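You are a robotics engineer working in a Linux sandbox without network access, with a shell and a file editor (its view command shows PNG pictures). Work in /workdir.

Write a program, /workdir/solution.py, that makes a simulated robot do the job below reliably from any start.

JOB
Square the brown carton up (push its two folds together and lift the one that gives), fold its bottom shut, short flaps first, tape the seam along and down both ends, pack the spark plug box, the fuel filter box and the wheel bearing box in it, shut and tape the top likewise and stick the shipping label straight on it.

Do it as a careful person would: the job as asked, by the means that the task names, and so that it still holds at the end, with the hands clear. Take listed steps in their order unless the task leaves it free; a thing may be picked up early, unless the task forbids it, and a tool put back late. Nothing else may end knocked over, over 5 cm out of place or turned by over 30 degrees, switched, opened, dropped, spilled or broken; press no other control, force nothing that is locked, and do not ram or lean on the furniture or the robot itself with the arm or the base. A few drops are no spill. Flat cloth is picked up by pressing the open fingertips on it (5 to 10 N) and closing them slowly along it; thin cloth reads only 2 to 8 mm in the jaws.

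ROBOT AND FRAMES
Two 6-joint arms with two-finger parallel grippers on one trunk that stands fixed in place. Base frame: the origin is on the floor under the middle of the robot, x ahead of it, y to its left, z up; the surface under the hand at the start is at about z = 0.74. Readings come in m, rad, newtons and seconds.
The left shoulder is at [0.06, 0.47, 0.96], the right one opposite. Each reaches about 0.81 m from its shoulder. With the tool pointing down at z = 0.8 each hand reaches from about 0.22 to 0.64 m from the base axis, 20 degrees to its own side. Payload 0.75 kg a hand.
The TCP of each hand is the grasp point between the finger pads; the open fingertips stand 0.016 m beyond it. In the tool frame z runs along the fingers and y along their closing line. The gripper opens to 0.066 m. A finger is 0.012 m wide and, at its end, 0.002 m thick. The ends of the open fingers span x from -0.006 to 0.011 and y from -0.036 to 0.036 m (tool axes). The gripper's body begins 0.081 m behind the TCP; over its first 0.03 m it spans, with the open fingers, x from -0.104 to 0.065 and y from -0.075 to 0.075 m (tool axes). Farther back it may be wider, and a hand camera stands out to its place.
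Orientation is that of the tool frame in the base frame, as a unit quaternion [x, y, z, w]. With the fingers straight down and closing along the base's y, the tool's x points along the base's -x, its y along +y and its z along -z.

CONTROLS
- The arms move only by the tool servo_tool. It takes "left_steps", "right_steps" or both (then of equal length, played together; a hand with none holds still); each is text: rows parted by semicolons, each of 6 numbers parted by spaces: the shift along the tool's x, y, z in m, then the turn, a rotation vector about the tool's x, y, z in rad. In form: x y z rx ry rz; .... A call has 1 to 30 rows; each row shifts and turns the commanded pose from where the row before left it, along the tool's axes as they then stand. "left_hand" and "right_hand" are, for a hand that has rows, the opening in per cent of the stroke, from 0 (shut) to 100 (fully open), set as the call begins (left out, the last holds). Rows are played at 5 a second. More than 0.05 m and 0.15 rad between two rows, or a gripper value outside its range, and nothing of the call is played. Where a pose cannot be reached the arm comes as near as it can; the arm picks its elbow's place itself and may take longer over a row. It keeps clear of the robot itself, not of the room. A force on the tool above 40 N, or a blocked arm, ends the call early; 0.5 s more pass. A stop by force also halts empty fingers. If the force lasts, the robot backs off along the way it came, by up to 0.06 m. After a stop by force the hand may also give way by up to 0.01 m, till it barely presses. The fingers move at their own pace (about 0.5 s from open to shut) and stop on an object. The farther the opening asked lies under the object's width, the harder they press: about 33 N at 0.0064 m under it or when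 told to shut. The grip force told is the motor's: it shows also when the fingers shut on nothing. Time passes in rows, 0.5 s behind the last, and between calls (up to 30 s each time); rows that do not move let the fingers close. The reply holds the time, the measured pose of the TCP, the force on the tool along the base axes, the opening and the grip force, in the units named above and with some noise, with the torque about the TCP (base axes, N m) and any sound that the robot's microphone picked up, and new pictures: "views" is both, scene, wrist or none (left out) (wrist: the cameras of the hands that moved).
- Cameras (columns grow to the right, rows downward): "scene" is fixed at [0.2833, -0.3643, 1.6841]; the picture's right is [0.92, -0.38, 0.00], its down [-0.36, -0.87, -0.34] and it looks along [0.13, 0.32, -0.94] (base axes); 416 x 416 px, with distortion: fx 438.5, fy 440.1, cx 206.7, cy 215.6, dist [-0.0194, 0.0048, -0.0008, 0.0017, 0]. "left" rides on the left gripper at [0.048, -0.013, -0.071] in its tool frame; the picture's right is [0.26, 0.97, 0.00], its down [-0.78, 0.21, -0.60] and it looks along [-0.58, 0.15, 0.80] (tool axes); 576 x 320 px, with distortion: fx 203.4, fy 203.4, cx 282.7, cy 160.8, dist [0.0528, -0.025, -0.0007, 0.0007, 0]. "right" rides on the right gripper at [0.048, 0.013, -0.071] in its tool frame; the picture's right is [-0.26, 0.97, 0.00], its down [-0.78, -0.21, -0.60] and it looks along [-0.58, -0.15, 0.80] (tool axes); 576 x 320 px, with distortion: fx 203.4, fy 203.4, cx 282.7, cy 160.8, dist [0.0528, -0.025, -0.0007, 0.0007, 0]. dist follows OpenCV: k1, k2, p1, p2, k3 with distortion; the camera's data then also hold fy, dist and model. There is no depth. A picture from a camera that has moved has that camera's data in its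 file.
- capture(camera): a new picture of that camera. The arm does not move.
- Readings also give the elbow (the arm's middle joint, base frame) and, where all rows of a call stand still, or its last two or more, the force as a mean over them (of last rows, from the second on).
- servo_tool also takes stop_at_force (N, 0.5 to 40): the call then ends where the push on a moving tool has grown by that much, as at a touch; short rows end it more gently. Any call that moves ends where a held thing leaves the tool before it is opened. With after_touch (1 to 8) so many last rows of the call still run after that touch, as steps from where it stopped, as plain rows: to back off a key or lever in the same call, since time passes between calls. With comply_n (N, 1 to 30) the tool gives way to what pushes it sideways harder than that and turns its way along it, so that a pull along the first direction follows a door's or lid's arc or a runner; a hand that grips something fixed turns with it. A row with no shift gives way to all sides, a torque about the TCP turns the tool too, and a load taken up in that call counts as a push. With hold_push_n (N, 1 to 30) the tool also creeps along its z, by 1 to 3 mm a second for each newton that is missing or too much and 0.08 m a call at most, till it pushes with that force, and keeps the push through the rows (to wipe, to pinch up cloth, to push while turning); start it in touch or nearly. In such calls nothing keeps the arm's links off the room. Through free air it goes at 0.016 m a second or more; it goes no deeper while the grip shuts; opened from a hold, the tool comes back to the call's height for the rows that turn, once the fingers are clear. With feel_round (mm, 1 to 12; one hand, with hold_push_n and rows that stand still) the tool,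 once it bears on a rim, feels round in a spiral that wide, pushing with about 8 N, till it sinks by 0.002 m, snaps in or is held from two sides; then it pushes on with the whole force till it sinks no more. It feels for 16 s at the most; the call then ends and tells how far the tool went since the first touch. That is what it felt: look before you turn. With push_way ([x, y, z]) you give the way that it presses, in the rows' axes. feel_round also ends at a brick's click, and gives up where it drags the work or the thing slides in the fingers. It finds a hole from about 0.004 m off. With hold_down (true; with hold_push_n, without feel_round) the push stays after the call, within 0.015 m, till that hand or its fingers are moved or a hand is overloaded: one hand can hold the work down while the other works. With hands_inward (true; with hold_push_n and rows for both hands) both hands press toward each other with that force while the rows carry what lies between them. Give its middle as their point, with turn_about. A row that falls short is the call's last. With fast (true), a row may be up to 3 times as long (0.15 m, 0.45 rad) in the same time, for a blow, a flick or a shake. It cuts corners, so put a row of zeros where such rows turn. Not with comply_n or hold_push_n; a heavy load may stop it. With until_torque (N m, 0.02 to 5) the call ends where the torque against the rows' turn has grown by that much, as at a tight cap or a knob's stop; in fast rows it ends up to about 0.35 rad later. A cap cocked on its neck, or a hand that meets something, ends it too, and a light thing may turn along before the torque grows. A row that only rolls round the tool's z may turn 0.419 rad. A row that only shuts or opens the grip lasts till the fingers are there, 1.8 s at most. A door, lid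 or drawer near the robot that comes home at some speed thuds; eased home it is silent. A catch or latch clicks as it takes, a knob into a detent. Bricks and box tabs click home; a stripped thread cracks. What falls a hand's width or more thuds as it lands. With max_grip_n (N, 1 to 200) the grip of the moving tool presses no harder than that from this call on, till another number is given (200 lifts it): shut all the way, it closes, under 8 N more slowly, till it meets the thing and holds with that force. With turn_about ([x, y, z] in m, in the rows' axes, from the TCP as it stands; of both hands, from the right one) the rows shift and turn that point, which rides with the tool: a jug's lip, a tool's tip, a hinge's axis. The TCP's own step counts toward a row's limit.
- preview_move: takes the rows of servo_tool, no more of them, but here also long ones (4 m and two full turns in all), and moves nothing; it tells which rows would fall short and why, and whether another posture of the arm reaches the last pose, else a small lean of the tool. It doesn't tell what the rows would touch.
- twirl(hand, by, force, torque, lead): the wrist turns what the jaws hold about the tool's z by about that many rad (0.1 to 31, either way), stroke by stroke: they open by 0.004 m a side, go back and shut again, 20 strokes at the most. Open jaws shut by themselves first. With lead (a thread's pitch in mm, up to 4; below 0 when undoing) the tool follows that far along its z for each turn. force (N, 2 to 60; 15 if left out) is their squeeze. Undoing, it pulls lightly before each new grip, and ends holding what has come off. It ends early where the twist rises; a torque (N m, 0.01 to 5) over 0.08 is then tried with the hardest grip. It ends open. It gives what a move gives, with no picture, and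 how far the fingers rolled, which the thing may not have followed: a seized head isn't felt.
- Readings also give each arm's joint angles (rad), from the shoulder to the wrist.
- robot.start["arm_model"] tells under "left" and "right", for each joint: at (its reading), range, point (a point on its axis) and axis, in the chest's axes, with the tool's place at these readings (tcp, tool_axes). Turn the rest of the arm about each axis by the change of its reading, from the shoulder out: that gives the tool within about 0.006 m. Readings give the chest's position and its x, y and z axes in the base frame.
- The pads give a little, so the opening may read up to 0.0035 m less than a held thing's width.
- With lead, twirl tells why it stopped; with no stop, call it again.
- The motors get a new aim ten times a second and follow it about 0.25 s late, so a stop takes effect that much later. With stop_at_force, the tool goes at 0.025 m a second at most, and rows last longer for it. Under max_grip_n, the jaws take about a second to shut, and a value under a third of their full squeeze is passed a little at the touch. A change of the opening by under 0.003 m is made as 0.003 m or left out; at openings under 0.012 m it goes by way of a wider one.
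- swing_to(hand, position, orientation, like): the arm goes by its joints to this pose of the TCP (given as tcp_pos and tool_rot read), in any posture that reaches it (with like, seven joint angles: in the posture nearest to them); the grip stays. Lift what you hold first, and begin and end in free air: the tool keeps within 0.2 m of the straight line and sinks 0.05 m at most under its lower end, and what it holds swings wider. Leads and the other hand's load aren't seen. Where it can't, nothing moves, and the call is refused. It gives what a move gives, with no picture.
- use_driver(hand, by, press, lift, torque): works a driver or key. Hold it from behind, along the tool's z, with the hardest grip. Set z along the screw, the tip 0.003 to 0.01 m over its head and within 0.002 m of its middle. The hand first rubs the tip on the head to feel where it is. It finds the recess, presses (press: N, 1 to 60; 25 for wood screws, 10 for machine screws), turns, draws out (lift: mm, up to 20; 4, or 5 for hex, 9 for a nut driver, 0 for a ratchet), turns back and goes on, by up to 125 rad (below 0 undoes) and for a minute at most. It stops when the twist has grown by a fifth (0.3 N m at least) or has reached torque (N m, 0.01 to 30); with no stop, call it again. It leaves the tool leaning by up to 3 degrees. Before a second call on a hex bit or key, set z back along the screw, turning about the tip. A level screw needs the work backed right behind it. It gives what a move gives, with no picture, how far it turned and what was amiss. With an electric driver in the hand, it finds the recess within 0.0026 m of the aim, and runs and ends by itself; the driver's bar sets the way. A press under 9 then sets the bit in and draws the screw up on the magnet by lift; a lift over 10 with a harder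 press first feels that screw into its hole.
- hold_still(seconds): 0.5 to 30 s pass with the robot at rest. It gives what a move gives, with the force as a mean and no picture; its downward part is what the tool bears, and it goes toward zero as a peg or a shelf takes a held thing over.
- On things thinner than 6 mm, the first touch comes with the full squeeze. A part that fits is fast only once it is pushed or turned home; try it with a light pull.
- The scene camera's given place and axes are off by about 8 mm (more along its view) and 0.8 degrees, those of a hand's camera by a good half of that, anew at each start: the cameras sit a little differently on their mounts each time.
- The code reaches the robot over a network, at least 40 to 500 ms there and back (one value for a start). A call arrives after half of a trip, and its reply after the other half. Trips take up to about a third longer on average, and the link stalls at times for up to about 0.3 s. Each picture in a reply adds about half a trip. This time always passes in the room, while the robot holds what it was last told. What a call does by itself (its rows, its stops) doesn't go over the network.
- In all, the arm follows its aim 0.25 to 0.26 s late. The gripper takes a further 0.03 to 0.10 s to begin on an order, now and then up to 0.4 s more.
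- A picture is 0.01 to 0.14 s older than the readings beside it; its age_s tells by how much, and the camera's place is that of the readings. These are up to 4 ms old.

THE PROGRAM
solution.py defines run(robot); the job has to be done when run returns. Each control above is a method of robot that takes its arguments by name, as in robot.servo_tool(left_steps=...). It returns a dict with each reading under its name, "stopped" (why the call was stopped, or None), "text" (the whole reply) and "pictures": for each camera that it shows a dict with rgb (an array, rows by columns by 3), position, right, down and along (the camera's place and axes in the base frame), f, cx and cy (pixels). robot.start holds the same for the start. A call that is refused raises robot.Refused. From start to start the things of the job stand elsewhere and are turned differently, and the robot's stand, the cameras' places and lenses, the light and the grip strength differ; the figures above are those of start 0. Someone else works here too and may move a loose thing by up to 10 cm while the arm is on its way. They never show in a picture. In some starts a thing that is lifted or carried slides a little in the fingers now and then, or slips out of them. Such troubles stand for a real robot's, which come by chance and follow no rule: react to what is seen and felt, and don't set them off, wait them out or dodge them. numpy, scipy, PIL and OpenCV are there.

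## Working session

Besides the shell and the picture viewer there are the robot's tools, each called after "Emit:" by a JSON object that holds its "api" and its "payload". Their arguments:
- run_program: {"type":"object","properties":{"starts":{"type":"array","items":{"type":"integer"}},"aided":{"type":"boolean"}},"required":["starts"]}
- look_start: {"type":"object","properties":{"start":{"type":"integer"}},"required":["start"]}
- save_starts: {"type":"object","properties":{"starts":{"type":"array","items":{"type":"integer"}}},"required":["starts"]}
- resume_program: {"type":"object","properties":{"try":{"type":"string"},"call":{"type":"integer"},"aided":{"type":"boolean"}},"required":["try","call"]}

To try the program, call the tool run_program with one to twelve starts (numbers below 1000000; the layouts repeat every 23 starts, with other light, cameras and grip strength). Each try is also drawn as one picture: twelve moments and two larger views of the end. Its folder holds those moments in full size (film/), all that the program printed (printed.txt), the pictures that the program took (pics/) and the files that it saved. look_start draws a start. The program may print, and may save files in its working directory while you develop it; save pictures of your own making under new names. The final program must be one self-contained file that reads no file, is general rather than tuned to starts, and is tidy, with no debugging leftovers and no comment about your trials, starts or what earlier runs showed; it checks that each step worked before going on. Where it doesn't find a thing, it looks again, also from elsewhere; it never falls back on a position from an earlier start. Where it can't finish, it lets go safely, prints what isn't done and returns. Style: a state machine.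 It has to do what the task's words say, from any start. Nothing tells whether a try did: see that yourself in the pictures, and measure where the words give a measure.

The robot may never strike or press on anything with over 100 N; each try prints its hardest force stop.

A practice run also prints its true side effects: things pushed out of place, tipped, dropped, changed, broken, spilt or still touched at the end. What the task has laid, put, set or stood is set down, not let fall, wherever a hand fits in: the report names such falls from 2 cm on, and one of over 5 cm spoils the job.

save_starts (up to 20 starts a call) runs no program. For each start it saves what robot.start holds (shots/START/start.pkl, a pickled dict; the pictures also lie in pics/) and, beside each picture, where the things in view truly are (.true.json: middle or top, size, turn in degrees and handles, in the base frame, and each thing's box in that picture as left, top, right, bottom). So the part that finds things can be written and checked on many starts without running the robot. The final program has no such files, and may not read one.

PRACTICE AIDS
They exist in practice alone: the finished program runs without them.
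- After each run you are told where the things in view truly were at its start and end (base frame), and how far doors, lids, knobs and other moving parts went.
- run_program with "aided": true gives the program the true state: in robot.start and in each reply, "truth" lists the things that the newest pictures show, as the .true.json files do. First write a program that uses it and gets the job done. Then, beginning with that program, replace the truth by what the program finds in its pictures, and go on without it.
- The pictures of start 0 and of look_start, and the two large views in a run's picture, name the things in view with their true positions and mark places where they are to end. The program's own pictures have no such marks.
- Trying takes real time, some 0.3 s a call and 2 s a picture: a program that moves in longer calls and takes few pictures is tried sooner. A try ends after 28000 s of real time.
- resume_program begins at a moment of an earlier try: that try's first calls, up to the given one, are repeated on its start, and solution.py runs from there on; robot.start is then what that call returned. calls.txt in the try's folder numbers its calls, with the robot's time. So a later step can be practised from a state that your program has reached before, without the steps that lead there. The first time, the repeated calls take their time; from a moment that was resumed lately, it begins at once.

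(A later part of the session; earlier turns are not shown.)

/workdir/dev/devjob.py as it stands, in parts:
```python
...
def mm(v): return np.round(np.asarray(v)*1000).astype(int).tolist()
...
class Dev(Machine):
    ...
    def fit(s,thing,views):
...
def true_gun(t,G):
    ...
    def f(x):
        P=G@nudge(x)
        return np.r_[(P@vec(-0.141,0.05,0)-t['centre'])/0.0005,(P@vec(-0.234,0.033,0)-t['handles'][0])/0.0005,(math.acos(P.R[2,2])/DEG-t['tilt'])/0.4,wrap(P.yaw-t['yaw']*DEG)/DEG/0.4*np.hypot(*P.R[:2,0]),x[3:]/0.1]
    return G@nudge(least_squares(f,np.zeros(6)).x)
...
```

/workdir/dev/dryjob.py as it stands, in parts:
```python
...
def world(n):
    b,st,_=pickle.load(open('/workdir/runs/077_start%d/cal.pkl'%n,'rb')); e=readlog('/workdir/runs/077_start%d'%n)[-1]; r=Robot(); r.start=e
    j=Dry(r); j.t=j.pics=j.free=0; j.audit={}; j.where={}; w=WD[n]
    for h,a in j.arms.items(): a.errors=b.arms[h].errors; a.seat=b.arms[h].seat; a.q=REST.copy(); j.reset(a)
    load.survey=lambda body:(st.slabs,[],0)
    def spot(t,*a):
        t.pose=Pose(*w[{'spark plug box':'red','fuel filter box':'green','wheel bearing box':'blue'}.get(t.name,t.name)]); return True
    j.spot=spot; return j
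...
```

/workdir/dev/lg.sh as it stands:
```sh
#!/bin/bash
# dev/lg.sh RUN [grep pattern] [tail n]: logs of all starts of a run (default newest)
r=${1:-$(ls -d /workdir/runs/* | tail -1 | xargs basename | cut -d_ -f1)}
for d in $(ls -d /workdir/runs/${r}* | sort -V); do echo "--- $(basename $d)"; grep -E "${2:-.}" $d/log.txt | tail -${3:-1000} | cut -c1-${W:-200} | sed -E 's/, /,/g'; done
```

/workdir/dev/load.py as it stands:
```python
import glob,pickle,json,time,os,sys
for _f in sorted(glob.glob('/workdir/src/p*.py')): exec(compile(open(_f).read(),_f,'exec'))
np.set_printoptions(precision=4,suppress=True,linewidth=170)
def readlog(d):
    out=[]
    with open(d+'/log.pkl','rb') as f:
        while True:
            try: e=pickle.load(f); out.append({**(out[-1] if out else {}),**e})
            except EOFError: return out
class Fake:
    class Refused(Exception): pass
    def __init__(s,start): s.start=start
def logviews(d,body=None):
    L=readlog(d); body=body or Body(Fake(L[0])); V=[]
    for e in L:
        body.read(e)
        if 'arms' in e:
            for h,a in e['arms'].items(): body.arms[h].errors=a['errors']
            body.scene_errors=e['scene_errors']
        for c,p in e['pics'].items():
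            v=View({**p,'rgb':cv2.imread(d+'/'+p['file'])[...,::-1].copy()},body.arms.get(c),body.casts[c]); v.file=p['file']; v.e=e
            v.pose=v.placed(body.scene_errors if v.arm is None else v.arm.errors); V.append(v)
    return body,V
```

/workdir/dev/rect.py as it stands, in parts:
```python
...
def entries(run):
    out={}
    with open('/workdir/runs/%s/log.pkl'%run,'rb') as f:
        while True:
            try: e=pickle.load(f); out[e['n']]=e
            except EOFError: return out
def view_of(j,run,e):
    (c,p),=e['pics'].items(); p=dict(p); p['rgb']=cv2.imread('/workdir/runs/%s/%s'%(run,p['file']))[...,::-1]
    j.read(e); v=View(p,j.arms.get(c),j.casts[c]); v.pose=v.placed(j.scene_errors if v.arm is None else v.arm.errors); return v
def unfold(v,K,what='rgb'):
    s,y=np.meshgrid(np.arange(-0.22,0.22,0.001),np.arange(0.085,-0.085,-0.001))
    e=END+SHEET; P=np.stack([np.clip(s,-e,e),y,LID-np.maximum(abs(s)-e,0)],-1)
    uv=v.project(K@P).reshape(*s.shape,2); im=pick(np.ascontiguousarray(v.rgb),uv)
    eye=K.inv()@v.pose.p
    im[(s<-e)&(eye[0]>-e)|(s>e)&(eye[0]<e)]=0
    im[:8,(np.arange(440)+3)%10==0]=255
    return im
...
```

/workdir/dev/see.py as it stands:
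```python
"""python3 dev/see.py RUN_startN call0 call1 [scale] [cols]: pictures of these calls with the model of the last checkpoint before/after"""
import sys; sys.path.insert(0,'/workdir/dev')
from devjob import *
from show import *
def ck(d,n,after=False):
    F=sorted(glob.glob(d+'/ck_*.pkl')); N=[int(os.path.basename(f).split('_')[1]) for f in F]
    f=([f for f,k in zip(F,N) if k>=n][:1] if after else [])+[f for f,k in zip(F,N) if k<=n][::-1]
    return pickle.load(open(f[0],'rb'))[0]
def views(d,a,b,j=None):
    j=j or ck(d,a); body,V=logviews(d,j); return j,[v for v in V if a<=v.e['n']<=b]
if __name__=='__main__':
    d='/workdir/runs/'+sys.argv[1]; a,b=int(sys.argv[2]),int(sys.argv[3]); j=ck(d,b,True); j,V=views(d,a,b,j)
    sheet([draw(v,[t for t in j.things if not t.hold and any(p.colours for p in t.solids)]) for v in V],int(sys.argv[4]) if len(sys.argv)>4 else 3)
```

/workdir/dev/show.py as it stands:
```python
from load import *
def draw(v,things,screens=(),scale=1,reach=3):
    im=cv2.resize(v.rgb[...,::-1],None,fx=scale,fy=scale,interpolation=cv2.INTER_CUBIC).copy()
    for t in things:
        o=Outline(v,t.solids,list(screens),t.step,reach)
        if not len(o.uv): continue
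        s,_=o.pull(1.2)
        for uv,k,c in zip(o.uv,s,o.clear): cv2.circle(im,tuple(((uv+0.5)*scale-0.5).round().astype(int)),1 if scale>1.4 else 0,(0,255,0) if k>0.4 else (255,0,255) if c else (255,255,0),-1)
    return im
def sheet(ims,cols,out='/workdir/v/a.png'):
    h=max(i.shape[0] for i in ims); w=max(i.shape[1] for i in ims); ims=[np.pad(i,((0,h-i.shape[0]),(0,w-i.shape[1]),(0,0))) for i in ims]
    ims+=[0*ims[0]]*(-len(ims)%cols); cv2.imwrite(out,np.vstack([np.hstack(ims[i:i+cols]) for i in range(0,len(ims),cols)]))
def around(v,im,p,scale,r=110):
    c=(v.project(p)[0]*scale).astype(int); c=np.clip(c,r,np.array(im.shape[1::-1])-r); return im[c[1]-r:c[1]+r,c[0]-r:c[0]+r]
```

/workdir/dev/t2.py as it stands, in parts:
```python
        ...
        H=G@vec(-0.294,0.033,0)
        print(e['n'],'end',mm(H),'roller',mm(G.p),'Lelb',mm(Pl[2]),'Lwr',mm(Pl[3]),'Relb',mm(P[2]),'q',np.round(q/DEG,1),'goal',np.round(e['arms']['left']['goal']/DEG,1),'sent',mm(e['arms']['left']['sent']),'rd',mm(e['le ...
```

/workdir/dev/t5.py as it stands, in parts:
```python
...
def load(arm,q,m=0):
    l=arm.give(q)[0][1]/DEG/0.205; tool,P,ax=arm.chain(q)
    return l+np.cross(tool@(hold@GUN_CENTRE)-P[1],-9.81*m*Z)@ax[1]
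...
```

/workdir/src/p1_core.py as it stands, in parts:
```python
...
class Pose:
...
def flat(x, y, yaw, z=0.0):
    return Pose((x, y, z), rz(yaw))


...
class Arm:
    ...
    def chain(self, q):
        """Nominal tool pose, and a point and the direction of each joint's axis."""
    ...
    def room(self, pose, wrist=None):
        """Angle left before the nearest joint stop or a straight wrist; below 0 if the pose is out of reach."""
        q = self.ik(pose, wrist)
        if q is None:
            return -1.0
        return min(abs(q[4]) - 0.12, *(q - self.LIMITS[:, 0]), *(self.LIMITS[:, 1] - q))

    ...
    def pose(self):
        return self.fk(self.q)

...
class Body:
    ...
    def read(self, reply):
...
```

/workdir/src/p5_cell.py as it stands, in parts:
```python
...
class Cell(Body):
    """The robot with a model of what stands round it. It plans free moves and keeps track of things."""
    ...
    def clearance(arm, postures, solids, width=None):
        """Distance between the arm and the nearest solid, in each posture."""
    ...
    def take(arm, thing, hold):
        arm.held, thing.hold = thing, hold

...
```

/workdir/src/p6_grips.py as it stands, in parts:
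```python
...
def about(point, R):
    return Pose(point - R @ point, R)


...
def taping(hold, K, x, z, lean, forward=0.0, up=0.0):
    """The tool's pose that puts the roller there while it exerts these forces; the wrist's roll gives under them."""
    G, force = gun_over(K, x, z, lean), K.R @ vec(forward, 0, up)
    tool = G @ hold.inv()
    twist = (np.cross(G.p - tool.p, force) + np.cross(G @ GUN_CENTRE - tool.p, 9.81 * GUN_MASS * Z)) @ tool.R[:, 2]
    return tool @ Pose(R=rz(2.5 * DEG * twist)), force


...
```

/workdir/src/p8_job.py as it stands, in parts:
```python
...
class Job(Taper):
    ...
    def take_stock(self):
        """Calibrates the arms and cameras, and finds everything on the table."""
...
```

```bash
cd /workdir; dev/lg.sh 099 "TROUBLE|Error|#.*(stop|left the)|tape [lr]|exp " 8
```

```text
--- 099_start1
 66 exp the carton did not ope: l[2,-2,9] F[2,-1,0] r[3,-4,0] F[-7,-8,5]
 108 exp a flap does not give: l[0,-1,3] F[7,-10,4] r[-4,4,2] F[7,11,4]
 149 exp the carton slipped fro: l[7,5,0] F[-5,9,-9] r[-6,2,-4] F[17,-6,-8]
 166 exp the carton is not betw: l[7,3,1] F[-7,16,-2] r[-6,2,0] F[13,-9,0]
 168 exp the carton slipped fro: l[7,7,-1] F[-7,15,-2] r[-10,5,-5] F[15,-5,-8]
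TROUBLE place bottom call 168 the carton slipped from between the hands ['p7_carton.py",line 187,in place','p7_carton.py",line 172,in carry','p1_core.py",line 470,in expect']
--- 099_start3
 82 exp the carton slipped fro: l[-1,-2,1] F[-9,15,3] r[-7,4,-1] F[-10,-16,4]
 102 exp a flap does not give: l[1,-1,0] F[8,-12,2] r[-4,4,-2] F[6,10,3]
 186 exp the roller has left it: l[-5,-7,-4] F[13,-3,-9]
  tape l ...######-- legs ['------------##-###--------------']
  tape r #########.. legs ['###################--------.....']
  tape l ..#######-- legs ['--------------------------------']
  tape r #########.. legs ['##################--------......']
TROUBLE check_seam bottom call 210 the tape does not cover the seam and both ends ['p8_job.py",line 120,in check_seam']
--- 099_start5
 66 exp the carton did not ope: l[1,0,9] F[-1,0,-3] r[1,-3,1] F[-7,-8,5]
 128 exp a flap does not give: l[-5,-5,4] F[-7,7,4] r[4,2,5] F[-5,-8,4]
ValueError: math domain error
--- 099_start7
 81 exp the fold was not lifte: l[-1,2,-3] F[-7,28,9] r[-1,4,3] F[5,-19,-5]
 82 exp the carton did not ope: l[-6,-8,-2] F[11,-4,-5] r[-9,14,4] F[-1,-1,-6]
TROUBLE square bottom call 82 the carton did not open between the hands ['p7_carton.py",line 132,in square','p1_core.py",line 470,in expect']
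--- 099_start8
TROUBLE square bottom call 78 the carton was not found ['p7_carton.py",line 138,in square','p5_cell.py",line 167,in find']
--- 099_start11
 128 exp a flap does not give: l[-2,-2,4] F[-7,9,4] r[5,1,4] F[-4,-8,5]
 239 exp the roller has left it: l[-7,-9,-2] F[17,-2,-10]
 240 exp the roller has left it: l[-8,-10,-3] F[0,2,0]
  tape l ..#######-- legs ['--------------------------------']
  tape r --#######.. legs ['------------#######-------------']
  tape l ..#######-- legs ['--------------------------------']
  tape r --#######.. legs ['------------########---------...']
TROUBLE check_seam bottom call 260 the tape does not cover the seam and both ends ['p8_job.py",line 120,in check_seam']
--- 099_start13
 65 exp the carton did not ope: l[2,4,-1] F[-10,17,4] r[4,-5,4] F[9,-1,0]
 66 exp the carton did not ope: l[-1,-1,9] F[-2,0,0] r[3,-1,1] F[-5,-7,6]
 120 exp a flap does not give: l[-5,-4,3] F[-8,8,2] r[2,2,3] F[-5,-7,6]
ValueError: math domain error
--- 099_start15
 396 exp the roller has left it: l[-6,-7,-5] F[8,5,1]
 397 exp the roller has left it: l[-5,-8,-5] F[13,-2,-9]
 398 exp the roller has left it: l[-6,-7,-5] F[12,-3,-8]
  tape l ..######.#- legs ['######--------------------------']
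  tape r #########.. legs ['###################-------------']
  tape l ..#######-- legs ['--------------------------------']
  tape r #########.. legs ['###################-------......']
TROUBLE check_seam bottom call 421 the tape does not cover the seam and both ends ['p8_job.py",line 120,in check_seam']
```

```bash
cd /workdir; sed -i 's/math.acos(P.R\[2,2\])/math.acos(min(1,P.R[2,2]))/' dev/devjob.py; for s in 3 11 15; do echo == $s; grep -E "gauge|roll |heard|== tape|fit carton" runs/099_start$s/log.txt | awk '/gauge/{f=1} f' | cut -c1-130 | sed -E 's/, /,/g; s/\.0([],])/\1/g'; done
```

```text
== 3
 162 gauge [-1,0,-3] [-0.4,-0,-0.1] [] TRUE [1,-1,0] [-0,-0,-0.6]
== tape bottom call 164 t250
 167 gauge [2,-1,-7] [-0.2,2.1,-0.5] [] TRUE [2,-1,-6] [0.5,2.3,0.5]
 168 roll [-0.134,0.03,-40] T [-132,2,28] lean -40 ax [0,1] r [-3,0,-2]
 171 roll [-0.125,0.01,-40] T [-126,3,12] lean -39 ax [0,0] r [-3,0,-2]
  #172 heard: rip
 172 roll [-0.125,0.01,-40,5] T [-126,4,6] lean -38 ax [0,0] r [-3,0,-2]
  #173 heard: rip
 173 roll [-0.125,0.05,-40,5,1] T [-126,1,46] lean -37 ax [0,0] r [-3,0,-2]
 174 roll [-0.102,0.072,-12,1.5,0] T [-97,1,71] lean -12 ax [0,0] r [-3,0,-2]
  #175 heard: rip
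 175 roll [-0.097,0.064,-8,1.5,-10] T [-95,2,65] lean -7 ax [1,0] r [-3,0,-2]
  #176 heard: rip
 176 roll [-0.085,0.064,-8,1,-10] T [-86,3,65] lean -7 ax [0,0] r [-3,0,-2]
  #181 heard: rip,rip,rip,rip
  #182 heard: rip,rip
 182 roll [0.104,0.064,20,1,-6] T [108,4,66] lean 19 ax [1,0] r [-1,0,-2]
  #184 heard: rip
 184 roll [0.125,0.038,72,-8.5,0] T [124,8,34] lean 71 ax [1,1] r [-2,0,-2]
  #185 heard: rip
 185 roll [0.125,0.01,72,-8.5,-1] T [125,7,0] lean 68 ax [2,0] r [-3,1,-2]
 186 roll [0.125,0.01,50,-3,-0.5] T [130,6,-3] lean 46 ax [2,1] r [-2,1,-2]
 187 roll [0.125,0.01,44,-3,-0.5] T [129,8,2] lean 41 ax [2,1] r [-2,1,-2]
 188 roll [0.125,0.01,38,-3,-0.5] T [128,8,3] lean 35 ax [3,1] r [-2,1,-2]
 189 roll [0.125,0.01,32,-3,-0.5] T [131,6,3] lean 29 ax [3,1] r [-2,1,-2]
 190 roll [0.125,0.01,26,-3,-0.5] T [135,5,5] lean 22 ax [1,1] r [-2,1,-2]
 191 roll [0.125,0.01,20,-3,-0.5] T [137,5,10] lean 16 ax [1,1] r [-2,1,-2]
 192 roll [0.125,0.01,14,-3,-0.5] T [139,5,14] lean 10 ax [-1,1] r [-2,1,-2]
 193 roll [0.15,0.013,19] T [173,5,11] lean 13 ax [3,1] r [-2,1,-2]
  #194 heard: snap
 194 roll [0.17,0.09,35] T [190,7,84] lean 29 ax [1,1] r [-2,0,-2]
 206 fit carton ok v3 0.58/728 d3,2.5 [367,39,865] h38.5 [-4,90,90,91,90] TRUE [367,38,866] h37.4 s1.6 Bb90 Fb90 Lb90 Rb90
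 210 fit carton ok v3 0.56/711 d1,0.8 [366,40,865] h37.7 [-4,90,90,91,90] TRUE [367,38,866] h37.4 s1.6 Bb90 Fb90 Lb90 Rb90
== 11
 216 gauge [1,-1,-1] [0.7,0,0.1] [] TRUE [6,8,-2] [2,0.4,1.6]
== tape bottom call 218 t297
 221 gauge [-1,-1,3] [-1,-0.8,-1] [] TRUE [2,-6,-2] [-0.1,0.3,-0.4]
 222 roll [-0.134,0.03,-40] T [-127,-5,26] lean -40 ax [1,0] r [-3,-1,-2]
 226 roll [-0.125,0.01,-40] T [-120,-5,11] lean -39 ax [1,-1] r [-3,-1,-2]
  #227 heard: rip
 227 roll [-0.125,0.01,-40,5] T [-121,-6,6] lean -38 ax [1,-1] r [-3,-1,-2]
 228 roll [-0.125,0.05,-40,5,1] T [-122,-7,43] lean -36 ax [1,-1] r [-3,-1,-2]
 229 roll [-0.102,0.072,-12,1.5,0] T [-92,-5,72] lean -12 ax [1,-1] r [-3,-1,-2]
  #230 heard: snap,rip
 230 roll [-0.097,0.064,-8,1.5,-10] T [-87,-3,66] lean -9 ax [-1,-2] r [-3,-1,-2]
  #231 heard: rip
 231 roll [-0.085,0.064,-8,1,-10] T [-78,-4,66] lean -8 ax [2,-1] r [-3,-1,-2]
  #236 heard: rip,rip,rip,rip,rip
  #237 heard: rip
 237 roll [0.104,0.064,20,1,-6] T [114,4,66] lean 19 ax [1,0] r [-3,-1,-2]
 239 roll [0.125,0.038,72,-8.5,0] T [132,6,16] lean 64 ax [3,-1] r [-3,-1,-3]
  #240 heard: rip
 240 roll [0.125,0.01,72,-8.5,-1] T [132,7,-17] lean 63 ax [3,0] r [-3,-1,-2]
 241 roll [0.125,0.01,50,-3,-0.5] T [147,6,-9] lean 41 ax [3,0] r [-3,-1,-2]
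 242 roll [0.15,0.013,55] T [181,8,-9] lean 44 ax [2,0] r [-3,-1,-2]
  #243 heard: snap
 243 roll [0.17,0.09,35] T [208,7,78] lean 25 ax [3,0] r [-3,-1,-2]
 256 fit carton ok v3 0.62/778 d3,0.3 [376,39,865] h34.4 [-4,90,91,91,90] TRUE [382,41,866] h34.3 s2.3 Bb90 Fb90 Lb90 Rb90
 260 fit carton ok v3 0.61/767 d0,0.2 [375,39,865] h34.2 [-4,90,91,91,90] TRUE [382,41,866] h34.3 s2.3 Bb90 Fb90 Lb90 Rb90
== 15
 374 gauge [0,-1,0] [0.4,0,0.1] [] TRUE [-4,2,-2] [2,0.4,0.9]
== tape bottom call 376 t468
 379 gauge [-1,-1,1] [-0.4,-0.3,-0.7] [] TRUE [-4,4,-5] [0.8,1.2,-0.4]
 380 roll [-0.134,0.03,-40] T [-137,-3,27] lean -40 ax [1,0] r [-3,0,-1]
 382 roll [-0.125,0.01,-40] T [-131,-9,9] lean -40 ax [2,-1] r [-3,0,-1]
  #383 heard: rip
 383 roll [-0.125,0.01,-40,5] T [-128,-9,11] lean -41 ax [2,-1] r [-3,0,-2]
  #384 heard: rip
 384 roll [-0.125,0.05,-40,5,1] T [-127,-7,53] lean -40 ax [1,-2] r [-3,0,-2]
  #385 heard: rip
 385 roll [-0.102,0.072,-12,1.5,0] T [-103,-8,71] lean -13 ax [1,-2] r [-3,0,-2]
 386 roll [-0.097,0.064,-8,1.5,-10] T [-103,-7,66] lean -8 ax [1,-2] r [-3,0,-2]
 387 roll [-0.085,0.064,-8,1,-10] T [-92,-6,66] lean -8 ax [1,-2] r [-3,0,-2]
  #389 heard: rip
  #392 heard: rip,rip,rip,rip
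  #393 heard: rip,rip
 393 roll [0.104,0.064,20,1,-6] T [101,-3,66] lean 19 ax [1,-2] r [-3,0,-1]
  #395 heard: rip
 395 roll [0.125,0.038,72,-8.5,0] T [114,4,41] lean 72 ax [1,-1] r [-4,0,-2]
 396 roll [0.125,0.01,72,-8.5,-1] T [114,3,7] lean 71 ax [2,-1] r [-4,-1,-3]
 397 roll [0.125,0.01,50,-3,-0.5] T [115,3,6] lean 49 ax [2,0] r [-4,0,-2]
 398 roll [0.125,0.01,44,-3,-0.5] T [117,4,6] lean 43 ax [2,0] r [-4,0,-2]
 399 roll [0.125,0.01,38,-3,-0.5] T [119,5,6] lean 37 ax [2,0] r [-4,-1,-3]
 400 roll [0.125,0.01,32,-3,-0.5] T [118,4,8] lean 31 ax [2,0] r [-4,-1,-3]
  #401 heard: snap
 401 roll [0.125,0.01,26,-3,-0.5] T [122,4,8] lean 25 ax [2,0] r [-4,-1,-3]
 402 roll [0.15,0.013,31] T [152,4,9] lean 28 ax [1,0] r [-4,0,-3]
 403 roll [0.17,0.09,35] T [175,5,86] lean 31 ax [1,0] r [-4,0,-3]
 417 fit carton ok v3 0.59/569 d23,9.9 [353,41,865] h44.1 [-3,90,89,90,90] TRUE [351,42,866] h44.5 s2.1 Bb90 Fb90 Lb90 Rb9
 421 fit carton ok v3 0.56/599 d0,0.7 [353,42,865] h44.7 [-4,90,89,90,90] TRUE [351,42,866] h44.5 s2.1 Bb90 Fb90 Lb90 Rb90
```

```bash
cd /workdir; python3 - <<'E'
import sys; sys.path.insert(0,'/workdir/dev')
from rect import *
import re
ims=[]
for s,c in ((3,206),(11,256),(15,417)):
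    run='099_start%d'%s; j,n=pickle.load(open(glob.glob('/workdir/runs/%s/ck_*check_seam*'%run)[0],'rb')); E=entries(run)
    V=[view_of(j,run,E[k]) for k in (c-2,c-1,c)]
    j.carton.spread=STANDING_SPREAD[:7]; j.state='take_stock'
    if s==15: j.carton.pose=flat(.353,.041,44*DEG,.865)
    Cell.fit(j,j.carton,V)
    a=unfold(V[1],j.carton.pose); b=unfold(V[2],j.carton.pose); im=np.hstack([b[:,:220],a[:,220:]]).astype(float)
    im[:,:107]*=1.8; im[:,333:]*=1.8
    ims.append(np.clip(im,0,255).astype(np.uint8)[20:150])
cv2.imwrite('v/a.png',cv2.resize(np.vstack(ims)[...,::-1],None,fx=2.2,fy=2.2))
E
```

```text
(no output)
```

View /workdir/v/a.png

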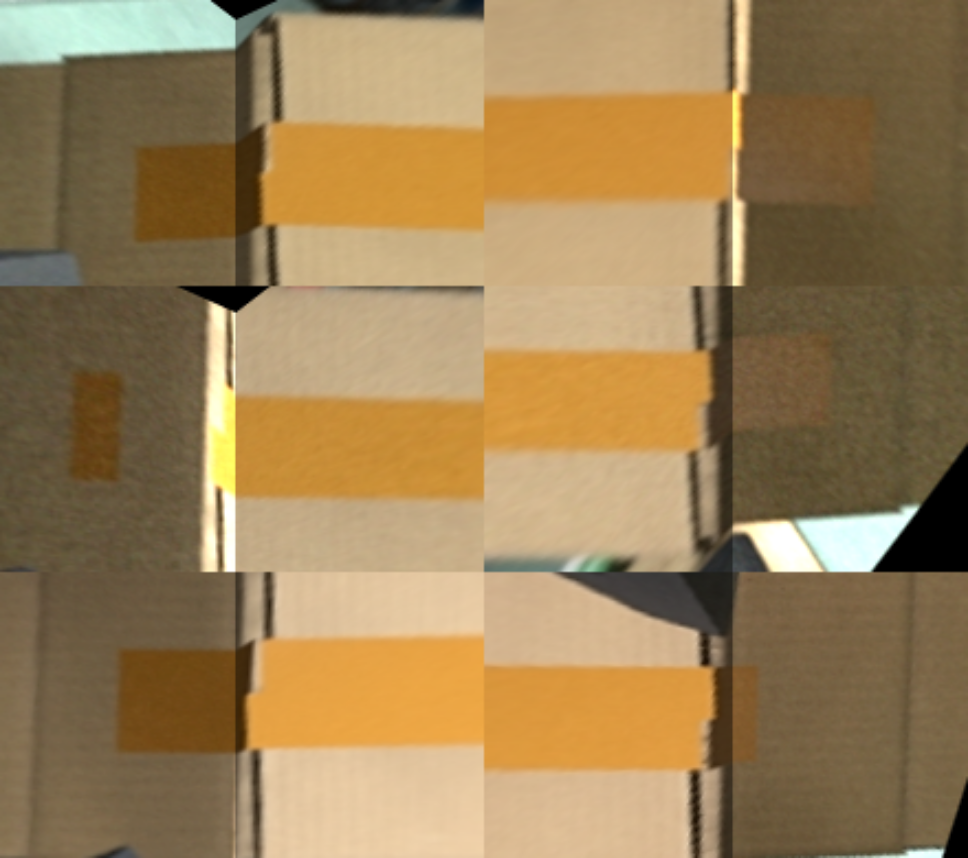

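```bash
cd /workdir; cat > dev/t6.py <<'E'
"""t6.py RUN a b: wall force from waist and roll torque, roller pose by model"""
import sys; sys.path.insert(0,'/workdir/dev')
from devjob import *
from see import ck
def report(run,a,b):
    d='/workdir/runs/'+run; L=readlog(d); j=ck(d,b+12,True); j0=ck(d,a); K=j0.carton.pose; arm=j.left
    F=[f for f in sorted(glob.glob(d+'/ck_*return_gun*')) if int(os.path.basename(f).split('_')[1])>=a]
    hold=(pickle.load(open(F[0],'rb'))[0] if F else j0).gun.hold
    for e in L:
        if not a<=e['n']<=b or e['call']=='capture': continue
        j.read(e); tool,pts,axes=arm.chain(arm.q); f=arm.force; t=vec(*e['left_wrist_torque'])
        tau=((np.cross(tool.p-pts,f)+t)*axes).sum(1); G=tool@hold
        tau-=(np.cross(G@GUN_CENTRE-pts,-9.81*GUN_MASS*Z)*axes).sum(1)
        J=(np.cross(G.p-pts,K.R[:,0])*axes).sum(1); k=K.inv()@arm.pose@hold; g=K.inv()@arm.fk(e['arms']['left']['goal'])@hold
        ln=lambda k:math.atan2(-k.R[0,0],-k.R[2,0])/DEG
        print(e['n'],'goal',mm(g.p),'%.0f'%ln(g),'is',mm(k.p),'%.1f'%ln(k),'push %.1f'%(e['arms']['left']['push']@K.R[:,0]),'F0 %.1f F3 %.1f F5 %.1f'%tuple(-tau[[0,3,5]]/J[[0,3,5]]),'J',np.round(J,2),'w%.1f'%(arm.width*1000),[l[7:] for l in e['text'].split('\n') if l.startswith('heard')])
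if __name__=='__main__':
    a=sys.argv[1:]
    for i in range(0,len(a),3): print(a[i]); report(a[i],int(a[i+1]),int(a[i+2]))
E
python3 dev/t6.py 099_start3 171 173 099_start3 183 186 099_start11 226 228 099_start11 238 240 099_start15 382 384 099_start15 394 397 097_start0 493 495 097_start0 505 508 | sed -E 's/, /,/g; s/ +/ /g'
```

```text
099_start3
171 goal [-125,0,11] -40 is [-127,0,12] -40.0 push 0.0 F0 0.8 F3 18.3 F5 0.9 J [-0.53 0.05 0.21 0.03 -0.17 -0.12] w21.7 []
172 goal [-121,0,15] -42 is [-121,1,13] -41.8 push 5.0 F0 6.9 F3 19.7 F5 6.3 J [-0.53 0.05 0.21 0.03 -0.17 -0.12] w22.2 ['rip']
173 goal [-120,0,56] -42 is [-117,-1,58] -42.5 push 5.0 F0 4.3 F3 -86.9 F5 5.2 J [-0.53 0.02 0.18 0.01 -0.18 -0.11] w22.5 ['rip']
099_start3
183 goal [121,0,46] 75 is [132,1,47] 43.0 push -8.5 F0 2.1 F3 -14.1 F5 -0.0 J [-0.53 -0.03 -0.19 -0.03 0.19 -0.17] w21.7 []
184 goal [121,0,46] 75 is [116,2,48] 75.1 push -8.5 F0 -10.5 F3 -16.0 F5 -6.3 J [-0.53 -0.03 -0.19 0.07 0.16 -0.09] w23.0 ['rip']
185 goal [122,0,17] 74 is [114,2,18] 74.5 push -8.5 F0 -6.6 F3 -16.6 F5 -6.1 J [-0.53 -0.05 -0.2 0.08 0.15 -0.09] w23.0 ['rip']
186 goal [121,0,14] 52 is [110,2,12] 52.7 push -3.0 F0 -4.2 F3 -40.5 F5 -0.2 J [-0.53 -0.05 -0.21 0.01 0.17 -0.15] w23.0 []
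099_start11
226 goal [-125,0,11] -40 is [-127,-1,10] -39.6 push 0.0 F0 1.1 F3 11.5 F5 0.9 J [-0.54 0.05 0.2 0.04 -0.13 -0.14] w21.9 []
227 goal [-121,0,15] -42 is [-119,-1,16] -42.5 push 5.0 F0 5.8 F3 15.0 F5 3.9 J [-0.55 0.05 0.2 0.05 -0.13 -0.13] w22.4 ['rip']
228 goal [-120,0,56] -42 is [-113,-3,59] -43.2 push 5.0 F0 4.6 F3 -22.9 F5 3.5 J [-0.55 0.02 0.18 0.02 -0.15 -0.13] w23.0 []
099_start11
238 goal [121,0,46] 75 is [133,3,44] 42.9 push -8.5 F0 3.1 F3 -26.8 F5 -0.0 J [-0.53 -0.03 -0.19 -0.03 0.18 -0.15] w21.9 []
239 goal [121,0,46] 75 is [110,1,44] 74.7 push -8.5 F0 -7.7 F3 -9.4 F5 -7.4 J [-0.53 -0.03 -0.17 0.06 0.15 -0.07] w24.5 []
240 goal [122,0,17] 74 is [110,2,14] 74.5 push -8.5 F0 -2.3 F3 -3.6 F5 -5.4 J [-0.52 -0.05 -0.18 0.07 0.14 -0.07] w24.5 ['rip']
099_start15
382 goal [-125,0,11] -40 is [-125,-3,10] -40.6 push 0.0 F0 -0.3 F3 33.1 F5 -0.0 J [-0.53 0.06 0.2 0.01 -0.15 -0.13] w21.6 []
383 goal [-121,0,15] -42 is [-121,-3,14] -42.3 push 5.0 F0 7.3 F3 33.0 F5 5.7 J [-0.53 0.06 0.2 0.02 -0.14 -0.13] w21.8 ['rip']
384 goal [-121,0,56] -42 is [-117,-2,62] -43.5 push 5.0 F0 3.9 F3 176.2 F5 3.0 J [-0.53 0.03 0.18 -0. -0.16 -0.12] w22.1 ['rip']
099_start15
394 goal [121,0,46] 75 is [130,4,39] 43.5 push -8.5 F0 3.4 F3 -92.3 F5 -1.3 J [-0.54 -0.03 -0.19 -0.01 0.17 -0.15] w21.6 []
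395 goal [121,0,46] 75 is [114,4,45] 74.8 push -8.5 F0 -9.6 F3 -8.9 F5 -6.9 J [-0.55 -0.02 -0.17 0.08 0.16 -0.07] w22.1 ['rip']
396 goal [122,0,17] 74 is [113,4,12] 74.4 push -8.5 F0 -8.4 F3 -11.9 F5 -7.0 J [-0.55 -0.05 -0.19 0.1 0.14 -0.07] w22.1 []
397 goal [121,0,13] 52 is [110,2,10] 52.5 push -3.0 F0 -4.0 F3 -11.8 F5 -0.7 J [-0.54 -0.05 -0.2 0.03 0.15 -0.13] w22.4 []
097_start0
493 goal [-125,0,11] -40 is [-124,1,10] -40.4 push 0.0 F0 0.6 F3 5.0 F5 0.2 J [-0.54 0.1 0.23 0.09 -0.11 -0.12] w21.6 []
494 goal [-121,0,15] -42 is [-119,0,14] -41.9 push 5.0 F0 4.8 F3 5.0 F5 5.7 J [-0.54 0.1 0.22 0.1 -0.11 -0.12] w21.6 ['rip']
495 goal [-120,0,56] -42 is [-116,-1,62] -43.3 push 5.0 F0 5.8 F3 6.7 F5 1.0 J [-0.54 0.06 0.21 0.08 -0.13 -0.11] w21.9 ['rip']
097_start0
505 goal [122,0,45] 74 is [131,0,44] 43.1 push -7.5 F0 2.3 F3 16.2 F5 -0.2 J [-0.54 -0.07 -0.2 0.04 0.12 -0.16] w21.6 []
506 goal [122,0,45] 74 is [121,0,42] 74.7 push -7.5 F0 -11.2 F3 -13.3 F5 -7.5 J [-0.54 -0.08 -0.2 0.11 0.1 -0.09] w22.8 ['rip']
507 goal [122,0,16] 74 is [120,-1,15] 74.2 push -7.5 F0 -6.3 F3 -4.3 F5 -5.9 J [-0.54 -0.09 -0.2 0.12 0.1 -0.09] w22.8 ['rip,rip']
508 goal [121,0,14] 52 is [115,1,10] 52.2 push -3.0 F0 -4.3 F3 -4.2 F5 -1.9 J [-0.54 -0.09 -0.21 0.07 0.1 -0.15] w22.8 []
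```

```bash
cd /workdir
cat dev/t5.py; cat > dev/t7.py <<'E'
import sys; sys.path.insert(0,'/workdir/dev')
from dryjob import *
J=[]
for n in (0,2,4,6,7,8,9,10,15,18):
    j=world(n); j.state='take_stock'; j.take_stock(); J.append(j)
j=J[0]; arm=j.left; arm.errors=np.zeros(18); arm.width=0.022
leaf=[s for k in J for t in k.things if t.name=='leaflet' for s in t.solids]
boards=[s for k in J for s in [t for t in k.things if t.name=='board'][0].solids]
fixed=[s for t in j.things if t.name in('stand','shoulder') for s in t.solids]; table=j.table.solids
j.take(arm,j.gun,about(0.01*Z,ry(-4.5*DEG))@GUN_GRIP.inv()); hold=j.gun.hold
def moment(q):
    tool,pts,axes=arm.chain(q); el,wr=pts[2],pts[3]; m=0
    for mass,c in ((0.8,0.3*arm.shoulder+0.7*el),(0.73,0.38*el+0.62*wr),(0.72,wr+tool.R@vec(-0.01,0,0.069)),(GUN_MASS,tool@hold@GUN_CENTRE)): m+=np.cross(c-pts[1],-9.81*mass*Z)@axes[1]
    return abs(m)
def rate(K,st):
    T=taping(hold,K,*st)[0]; r=arm.room(T,-1)
    if r<-0.5: return 'out'
    q=arm.ik(T,-1); c=lambda S:j.clearance(arm,[q],S)[0]*1000
    return 'room%3.0f q[%s] M%.1f stand%3.0f leaf%3.0f tab%3.0f'%(r/DEG,' '.join('%4.0f'%x for x in q[2:]/DEG),moment(q),c(fixed),c(leaf),c(table+boards))
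if __name__=='__main__':
  for name,z in (('bottom',.866),('top',.7923)):
    K=Pose((*WORK[name].p[:2],z),WORK[name].R); print(name)
    for L in (-40,-50,-60,-70):
        for h in (0.01,0.02): print(L,h,rate(K,(-WALL,h,L)),'|',rate(K,(-WALL-.009,h+.02,L))[-26:])
    for L in (40,72,85,95): print(L,rate(K,(WALL,0.01,L)),'|',rate(K,(WALL+.008,0.04,L)))
E
python3 dev/t7.py
```

```text
from dryjob import *
LF=[Pose(*WD[n]['leaflet']) for n in WD]
0 and print([(np.round(p.p[:2],3).tolist(),round(p.yaw/DEG)) for p in LF])
hold=about(0.01*Z,ry(-5*DEG))@GUN_GRIP.inv(); gun=make_gun(); gun.hold=hold; gun.cloud
cl=np.vstack([p.points(0.01) if p.sides==4 else p.frame@np.array([(p.half[0]*math.cos(a),p.half[0]*math.sin(a),z) for a in np.arange(0,6.3,0.2) for z in (-p.half[2],p.half[2])]) for p in gun.fixed])
L=Arm('left'); R=Arm('right'); stand=block('s',flat(0,0,0,TABLE),(0.34,1.4,0.095)).solids[0]
def load(arm,q,m=0):
    l=arm.give(q)[0][1]/DEG/0.205; tool,P,ax=arm.chain(q)
    return l+np.cross(tool@(hold@GUN_CENTRE)-P[1],-9.81*m*Z)@ax[1]
for x,y,h,Kz in [(0.40,0.02,30,.866),(0.37,0.03,30,.866),(0.36,0.04,35,.866),(0.38,0.04,35,.866),(.38,.03,32,.866),(.39,.04,33,.866)]+list(itertools.product((0.385,0.40,0.415),(0.04,0.06,0.08),(41,44,47,50),(.7923,))):
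    K=flat(x,y,h*DEG,Kz); o=[]; lf=1; st=1
    for sx,z,lean in ((-WALL-0.008,LEG,-40),(WALL+0.008,0.038,72),(WALL,LEG,72),(0.17,0.09,35)):
        G=gun_over(K,sx,z,lean); T=G@hold.inv(); q=L.ik(T,-1)
        if q is None: o.append(99); continue
        o.append(load(L,q,0.38)); P=np.vstack([G@cl,T@HAND_BODY]); st=min(st,stand.distance(P).min())
        for p in LF: t=make_leaflet(); t.pose=p; lf=min(lf,t.solids[0].distance(P).min())
    b=[(R.ik(p,1)[2]/DEG-11.2) if R.ik(p,1) is not None else -1 for p in (straddling(K),holding_side(K))]
    if Kz>0.8: print(x,y,h,'L',np.round(o,1),'stand %.0f leaflet %.0f'%(st*1000,lf*1000),'Rbend',np.round(b))
bottom
-40 0.01 room 42 q[ 101   58  -51  -82] M9.0 stand 32 leaf100 tab100 | .0 stand 52 leaf100 tab100
-40 0.02 room 43 q[ 100   59  -50  -84] M8.9 stand 42 leaf100 tab100 | .0 stand 62 leaf100 tab100
-50 0.01 room 37 q[  98   58  -55  -91] M9.3 stand 11 leaf100 tab100 | .3 stand 31 leaf100 tab100
-50 0.02 room 38 q[  97   59  -54  -92] M9.3 stand 21 leaf100 tab100 | .3 stand 41 leaf100 tab100
-60 0.01 room 31 q[  95   58  -58  -99] M9.6 stand -1 leaf100 tab100 | .6 stand 12 leaf100 tab100
-60 0.02 room 33 q[  95   59  -57 -100] M9.5 stand  2 leaf100 tab100 | .6 stand 22 leaf100 tab100
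-70 0.01 room 26 q[  92   57  -61 -106] M9.8 stand-12 leaf100 tab 83 | .8 stand -0 leaf100 tab100
-70 0.02 room 27 q[  92   58  -60 -107] M9.7 stand -7 leaf100 tab 92 | .8 stand  4 leaf100 tab100
40 room 40 q[ 101  -60  -47   88] M8.6 stand100 leaf100 tab100 | room 39 q[  98  -66  -45   95] M8.6 stand100 leaf100 tab100
72 room 31 q[  89  -63  -58  117] M9.8 stand100 leaf 80 tab100 | room 34 q[  87  -66  -56  122] M9.8 stand100 leaf 89 tab100
85 room 24 q[  85  -62  -61  127] M10.1 stand100 leaf 57 tab100 | room 27 q[  84  -64  -60  132] M10.1 stand100 leaf 65 tab100
95 room 19 q[  83  -60  -63  134] M10.3 stand100 leaf 45 tab 68 | room 22 q[  82  -62  -62  138] M10.3 stand100 leaf 53 tab 98
top
-40 0.01 room 30 q[  94   56  -56  -77] M9.7 stand 22 leaf100 tab 49 | .7 stand 27 leaf100 tab 69
-40 0.02 room 31 q[  94   57  -56  -78] M9.7 stand 29 leaf100 tab 59 | .7 stand 34 leaf100 tab 79
-50 0.01 room 24 q[  89   58  -59  -87] M10.0 stand -8 leaf100 tab 33 | .1 stand  8 leaf100 tab 53
-50 0.02 room 25 q[  90   58  -58  -88] M10.0 stand  2 leaf100 tab 43 | .0 stand 16 leaf100 tab 63
-60 0.01 room 18 q[  85   58  -61  -96] M10.3 stand-43 leaf100 tab 13 | .3 stand-23 leaf100 tab 33
-60 0.02 room 19 q[  85   59  -61  -97] M10.2 stand-33 leaf100 tab 23 | .3 stand-13 leaf100 tab 43
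-70 0.01 room 12 q[  80   58  -63 -105] M10.4 stand-46 leaf100 tab -4 | .5 stand-45 leaf100 tab 16
-70 0.02 room 13 q[  81   58  -63 -106] M10.4 stand-47 leaf100 tab  6 | .5 stand-47 leaf100 tab 26
40 room 41 q[ 107  -47  -52   72] M8.7 stand100 leaf100 tab 51 | room 42 q[ 105  -51  -49   77] M8.7 stand100 leaf100 tab 81
72 room 24 q[  93  -54  -61  105] M9.8 stand100 leaf 75 tab 54 | room 27 q[  92  -57  -59  109] M9.8 stand100 leaf 86 tab 84
85 room 16 q[  87  -54  -64  116] M10.1 stand100 leaf 62 tab 29 | room 20 q[  87  -56  -63  120] M10.1 stand100 leaf 72 tab 59
95 room 10 q[  83  -54  -67  124] M10.2 stand100 leaf 52 tab -2 | room 14 q[  84  -55  -65  128] M10.2 stand100 leaf 62 tab 24
```

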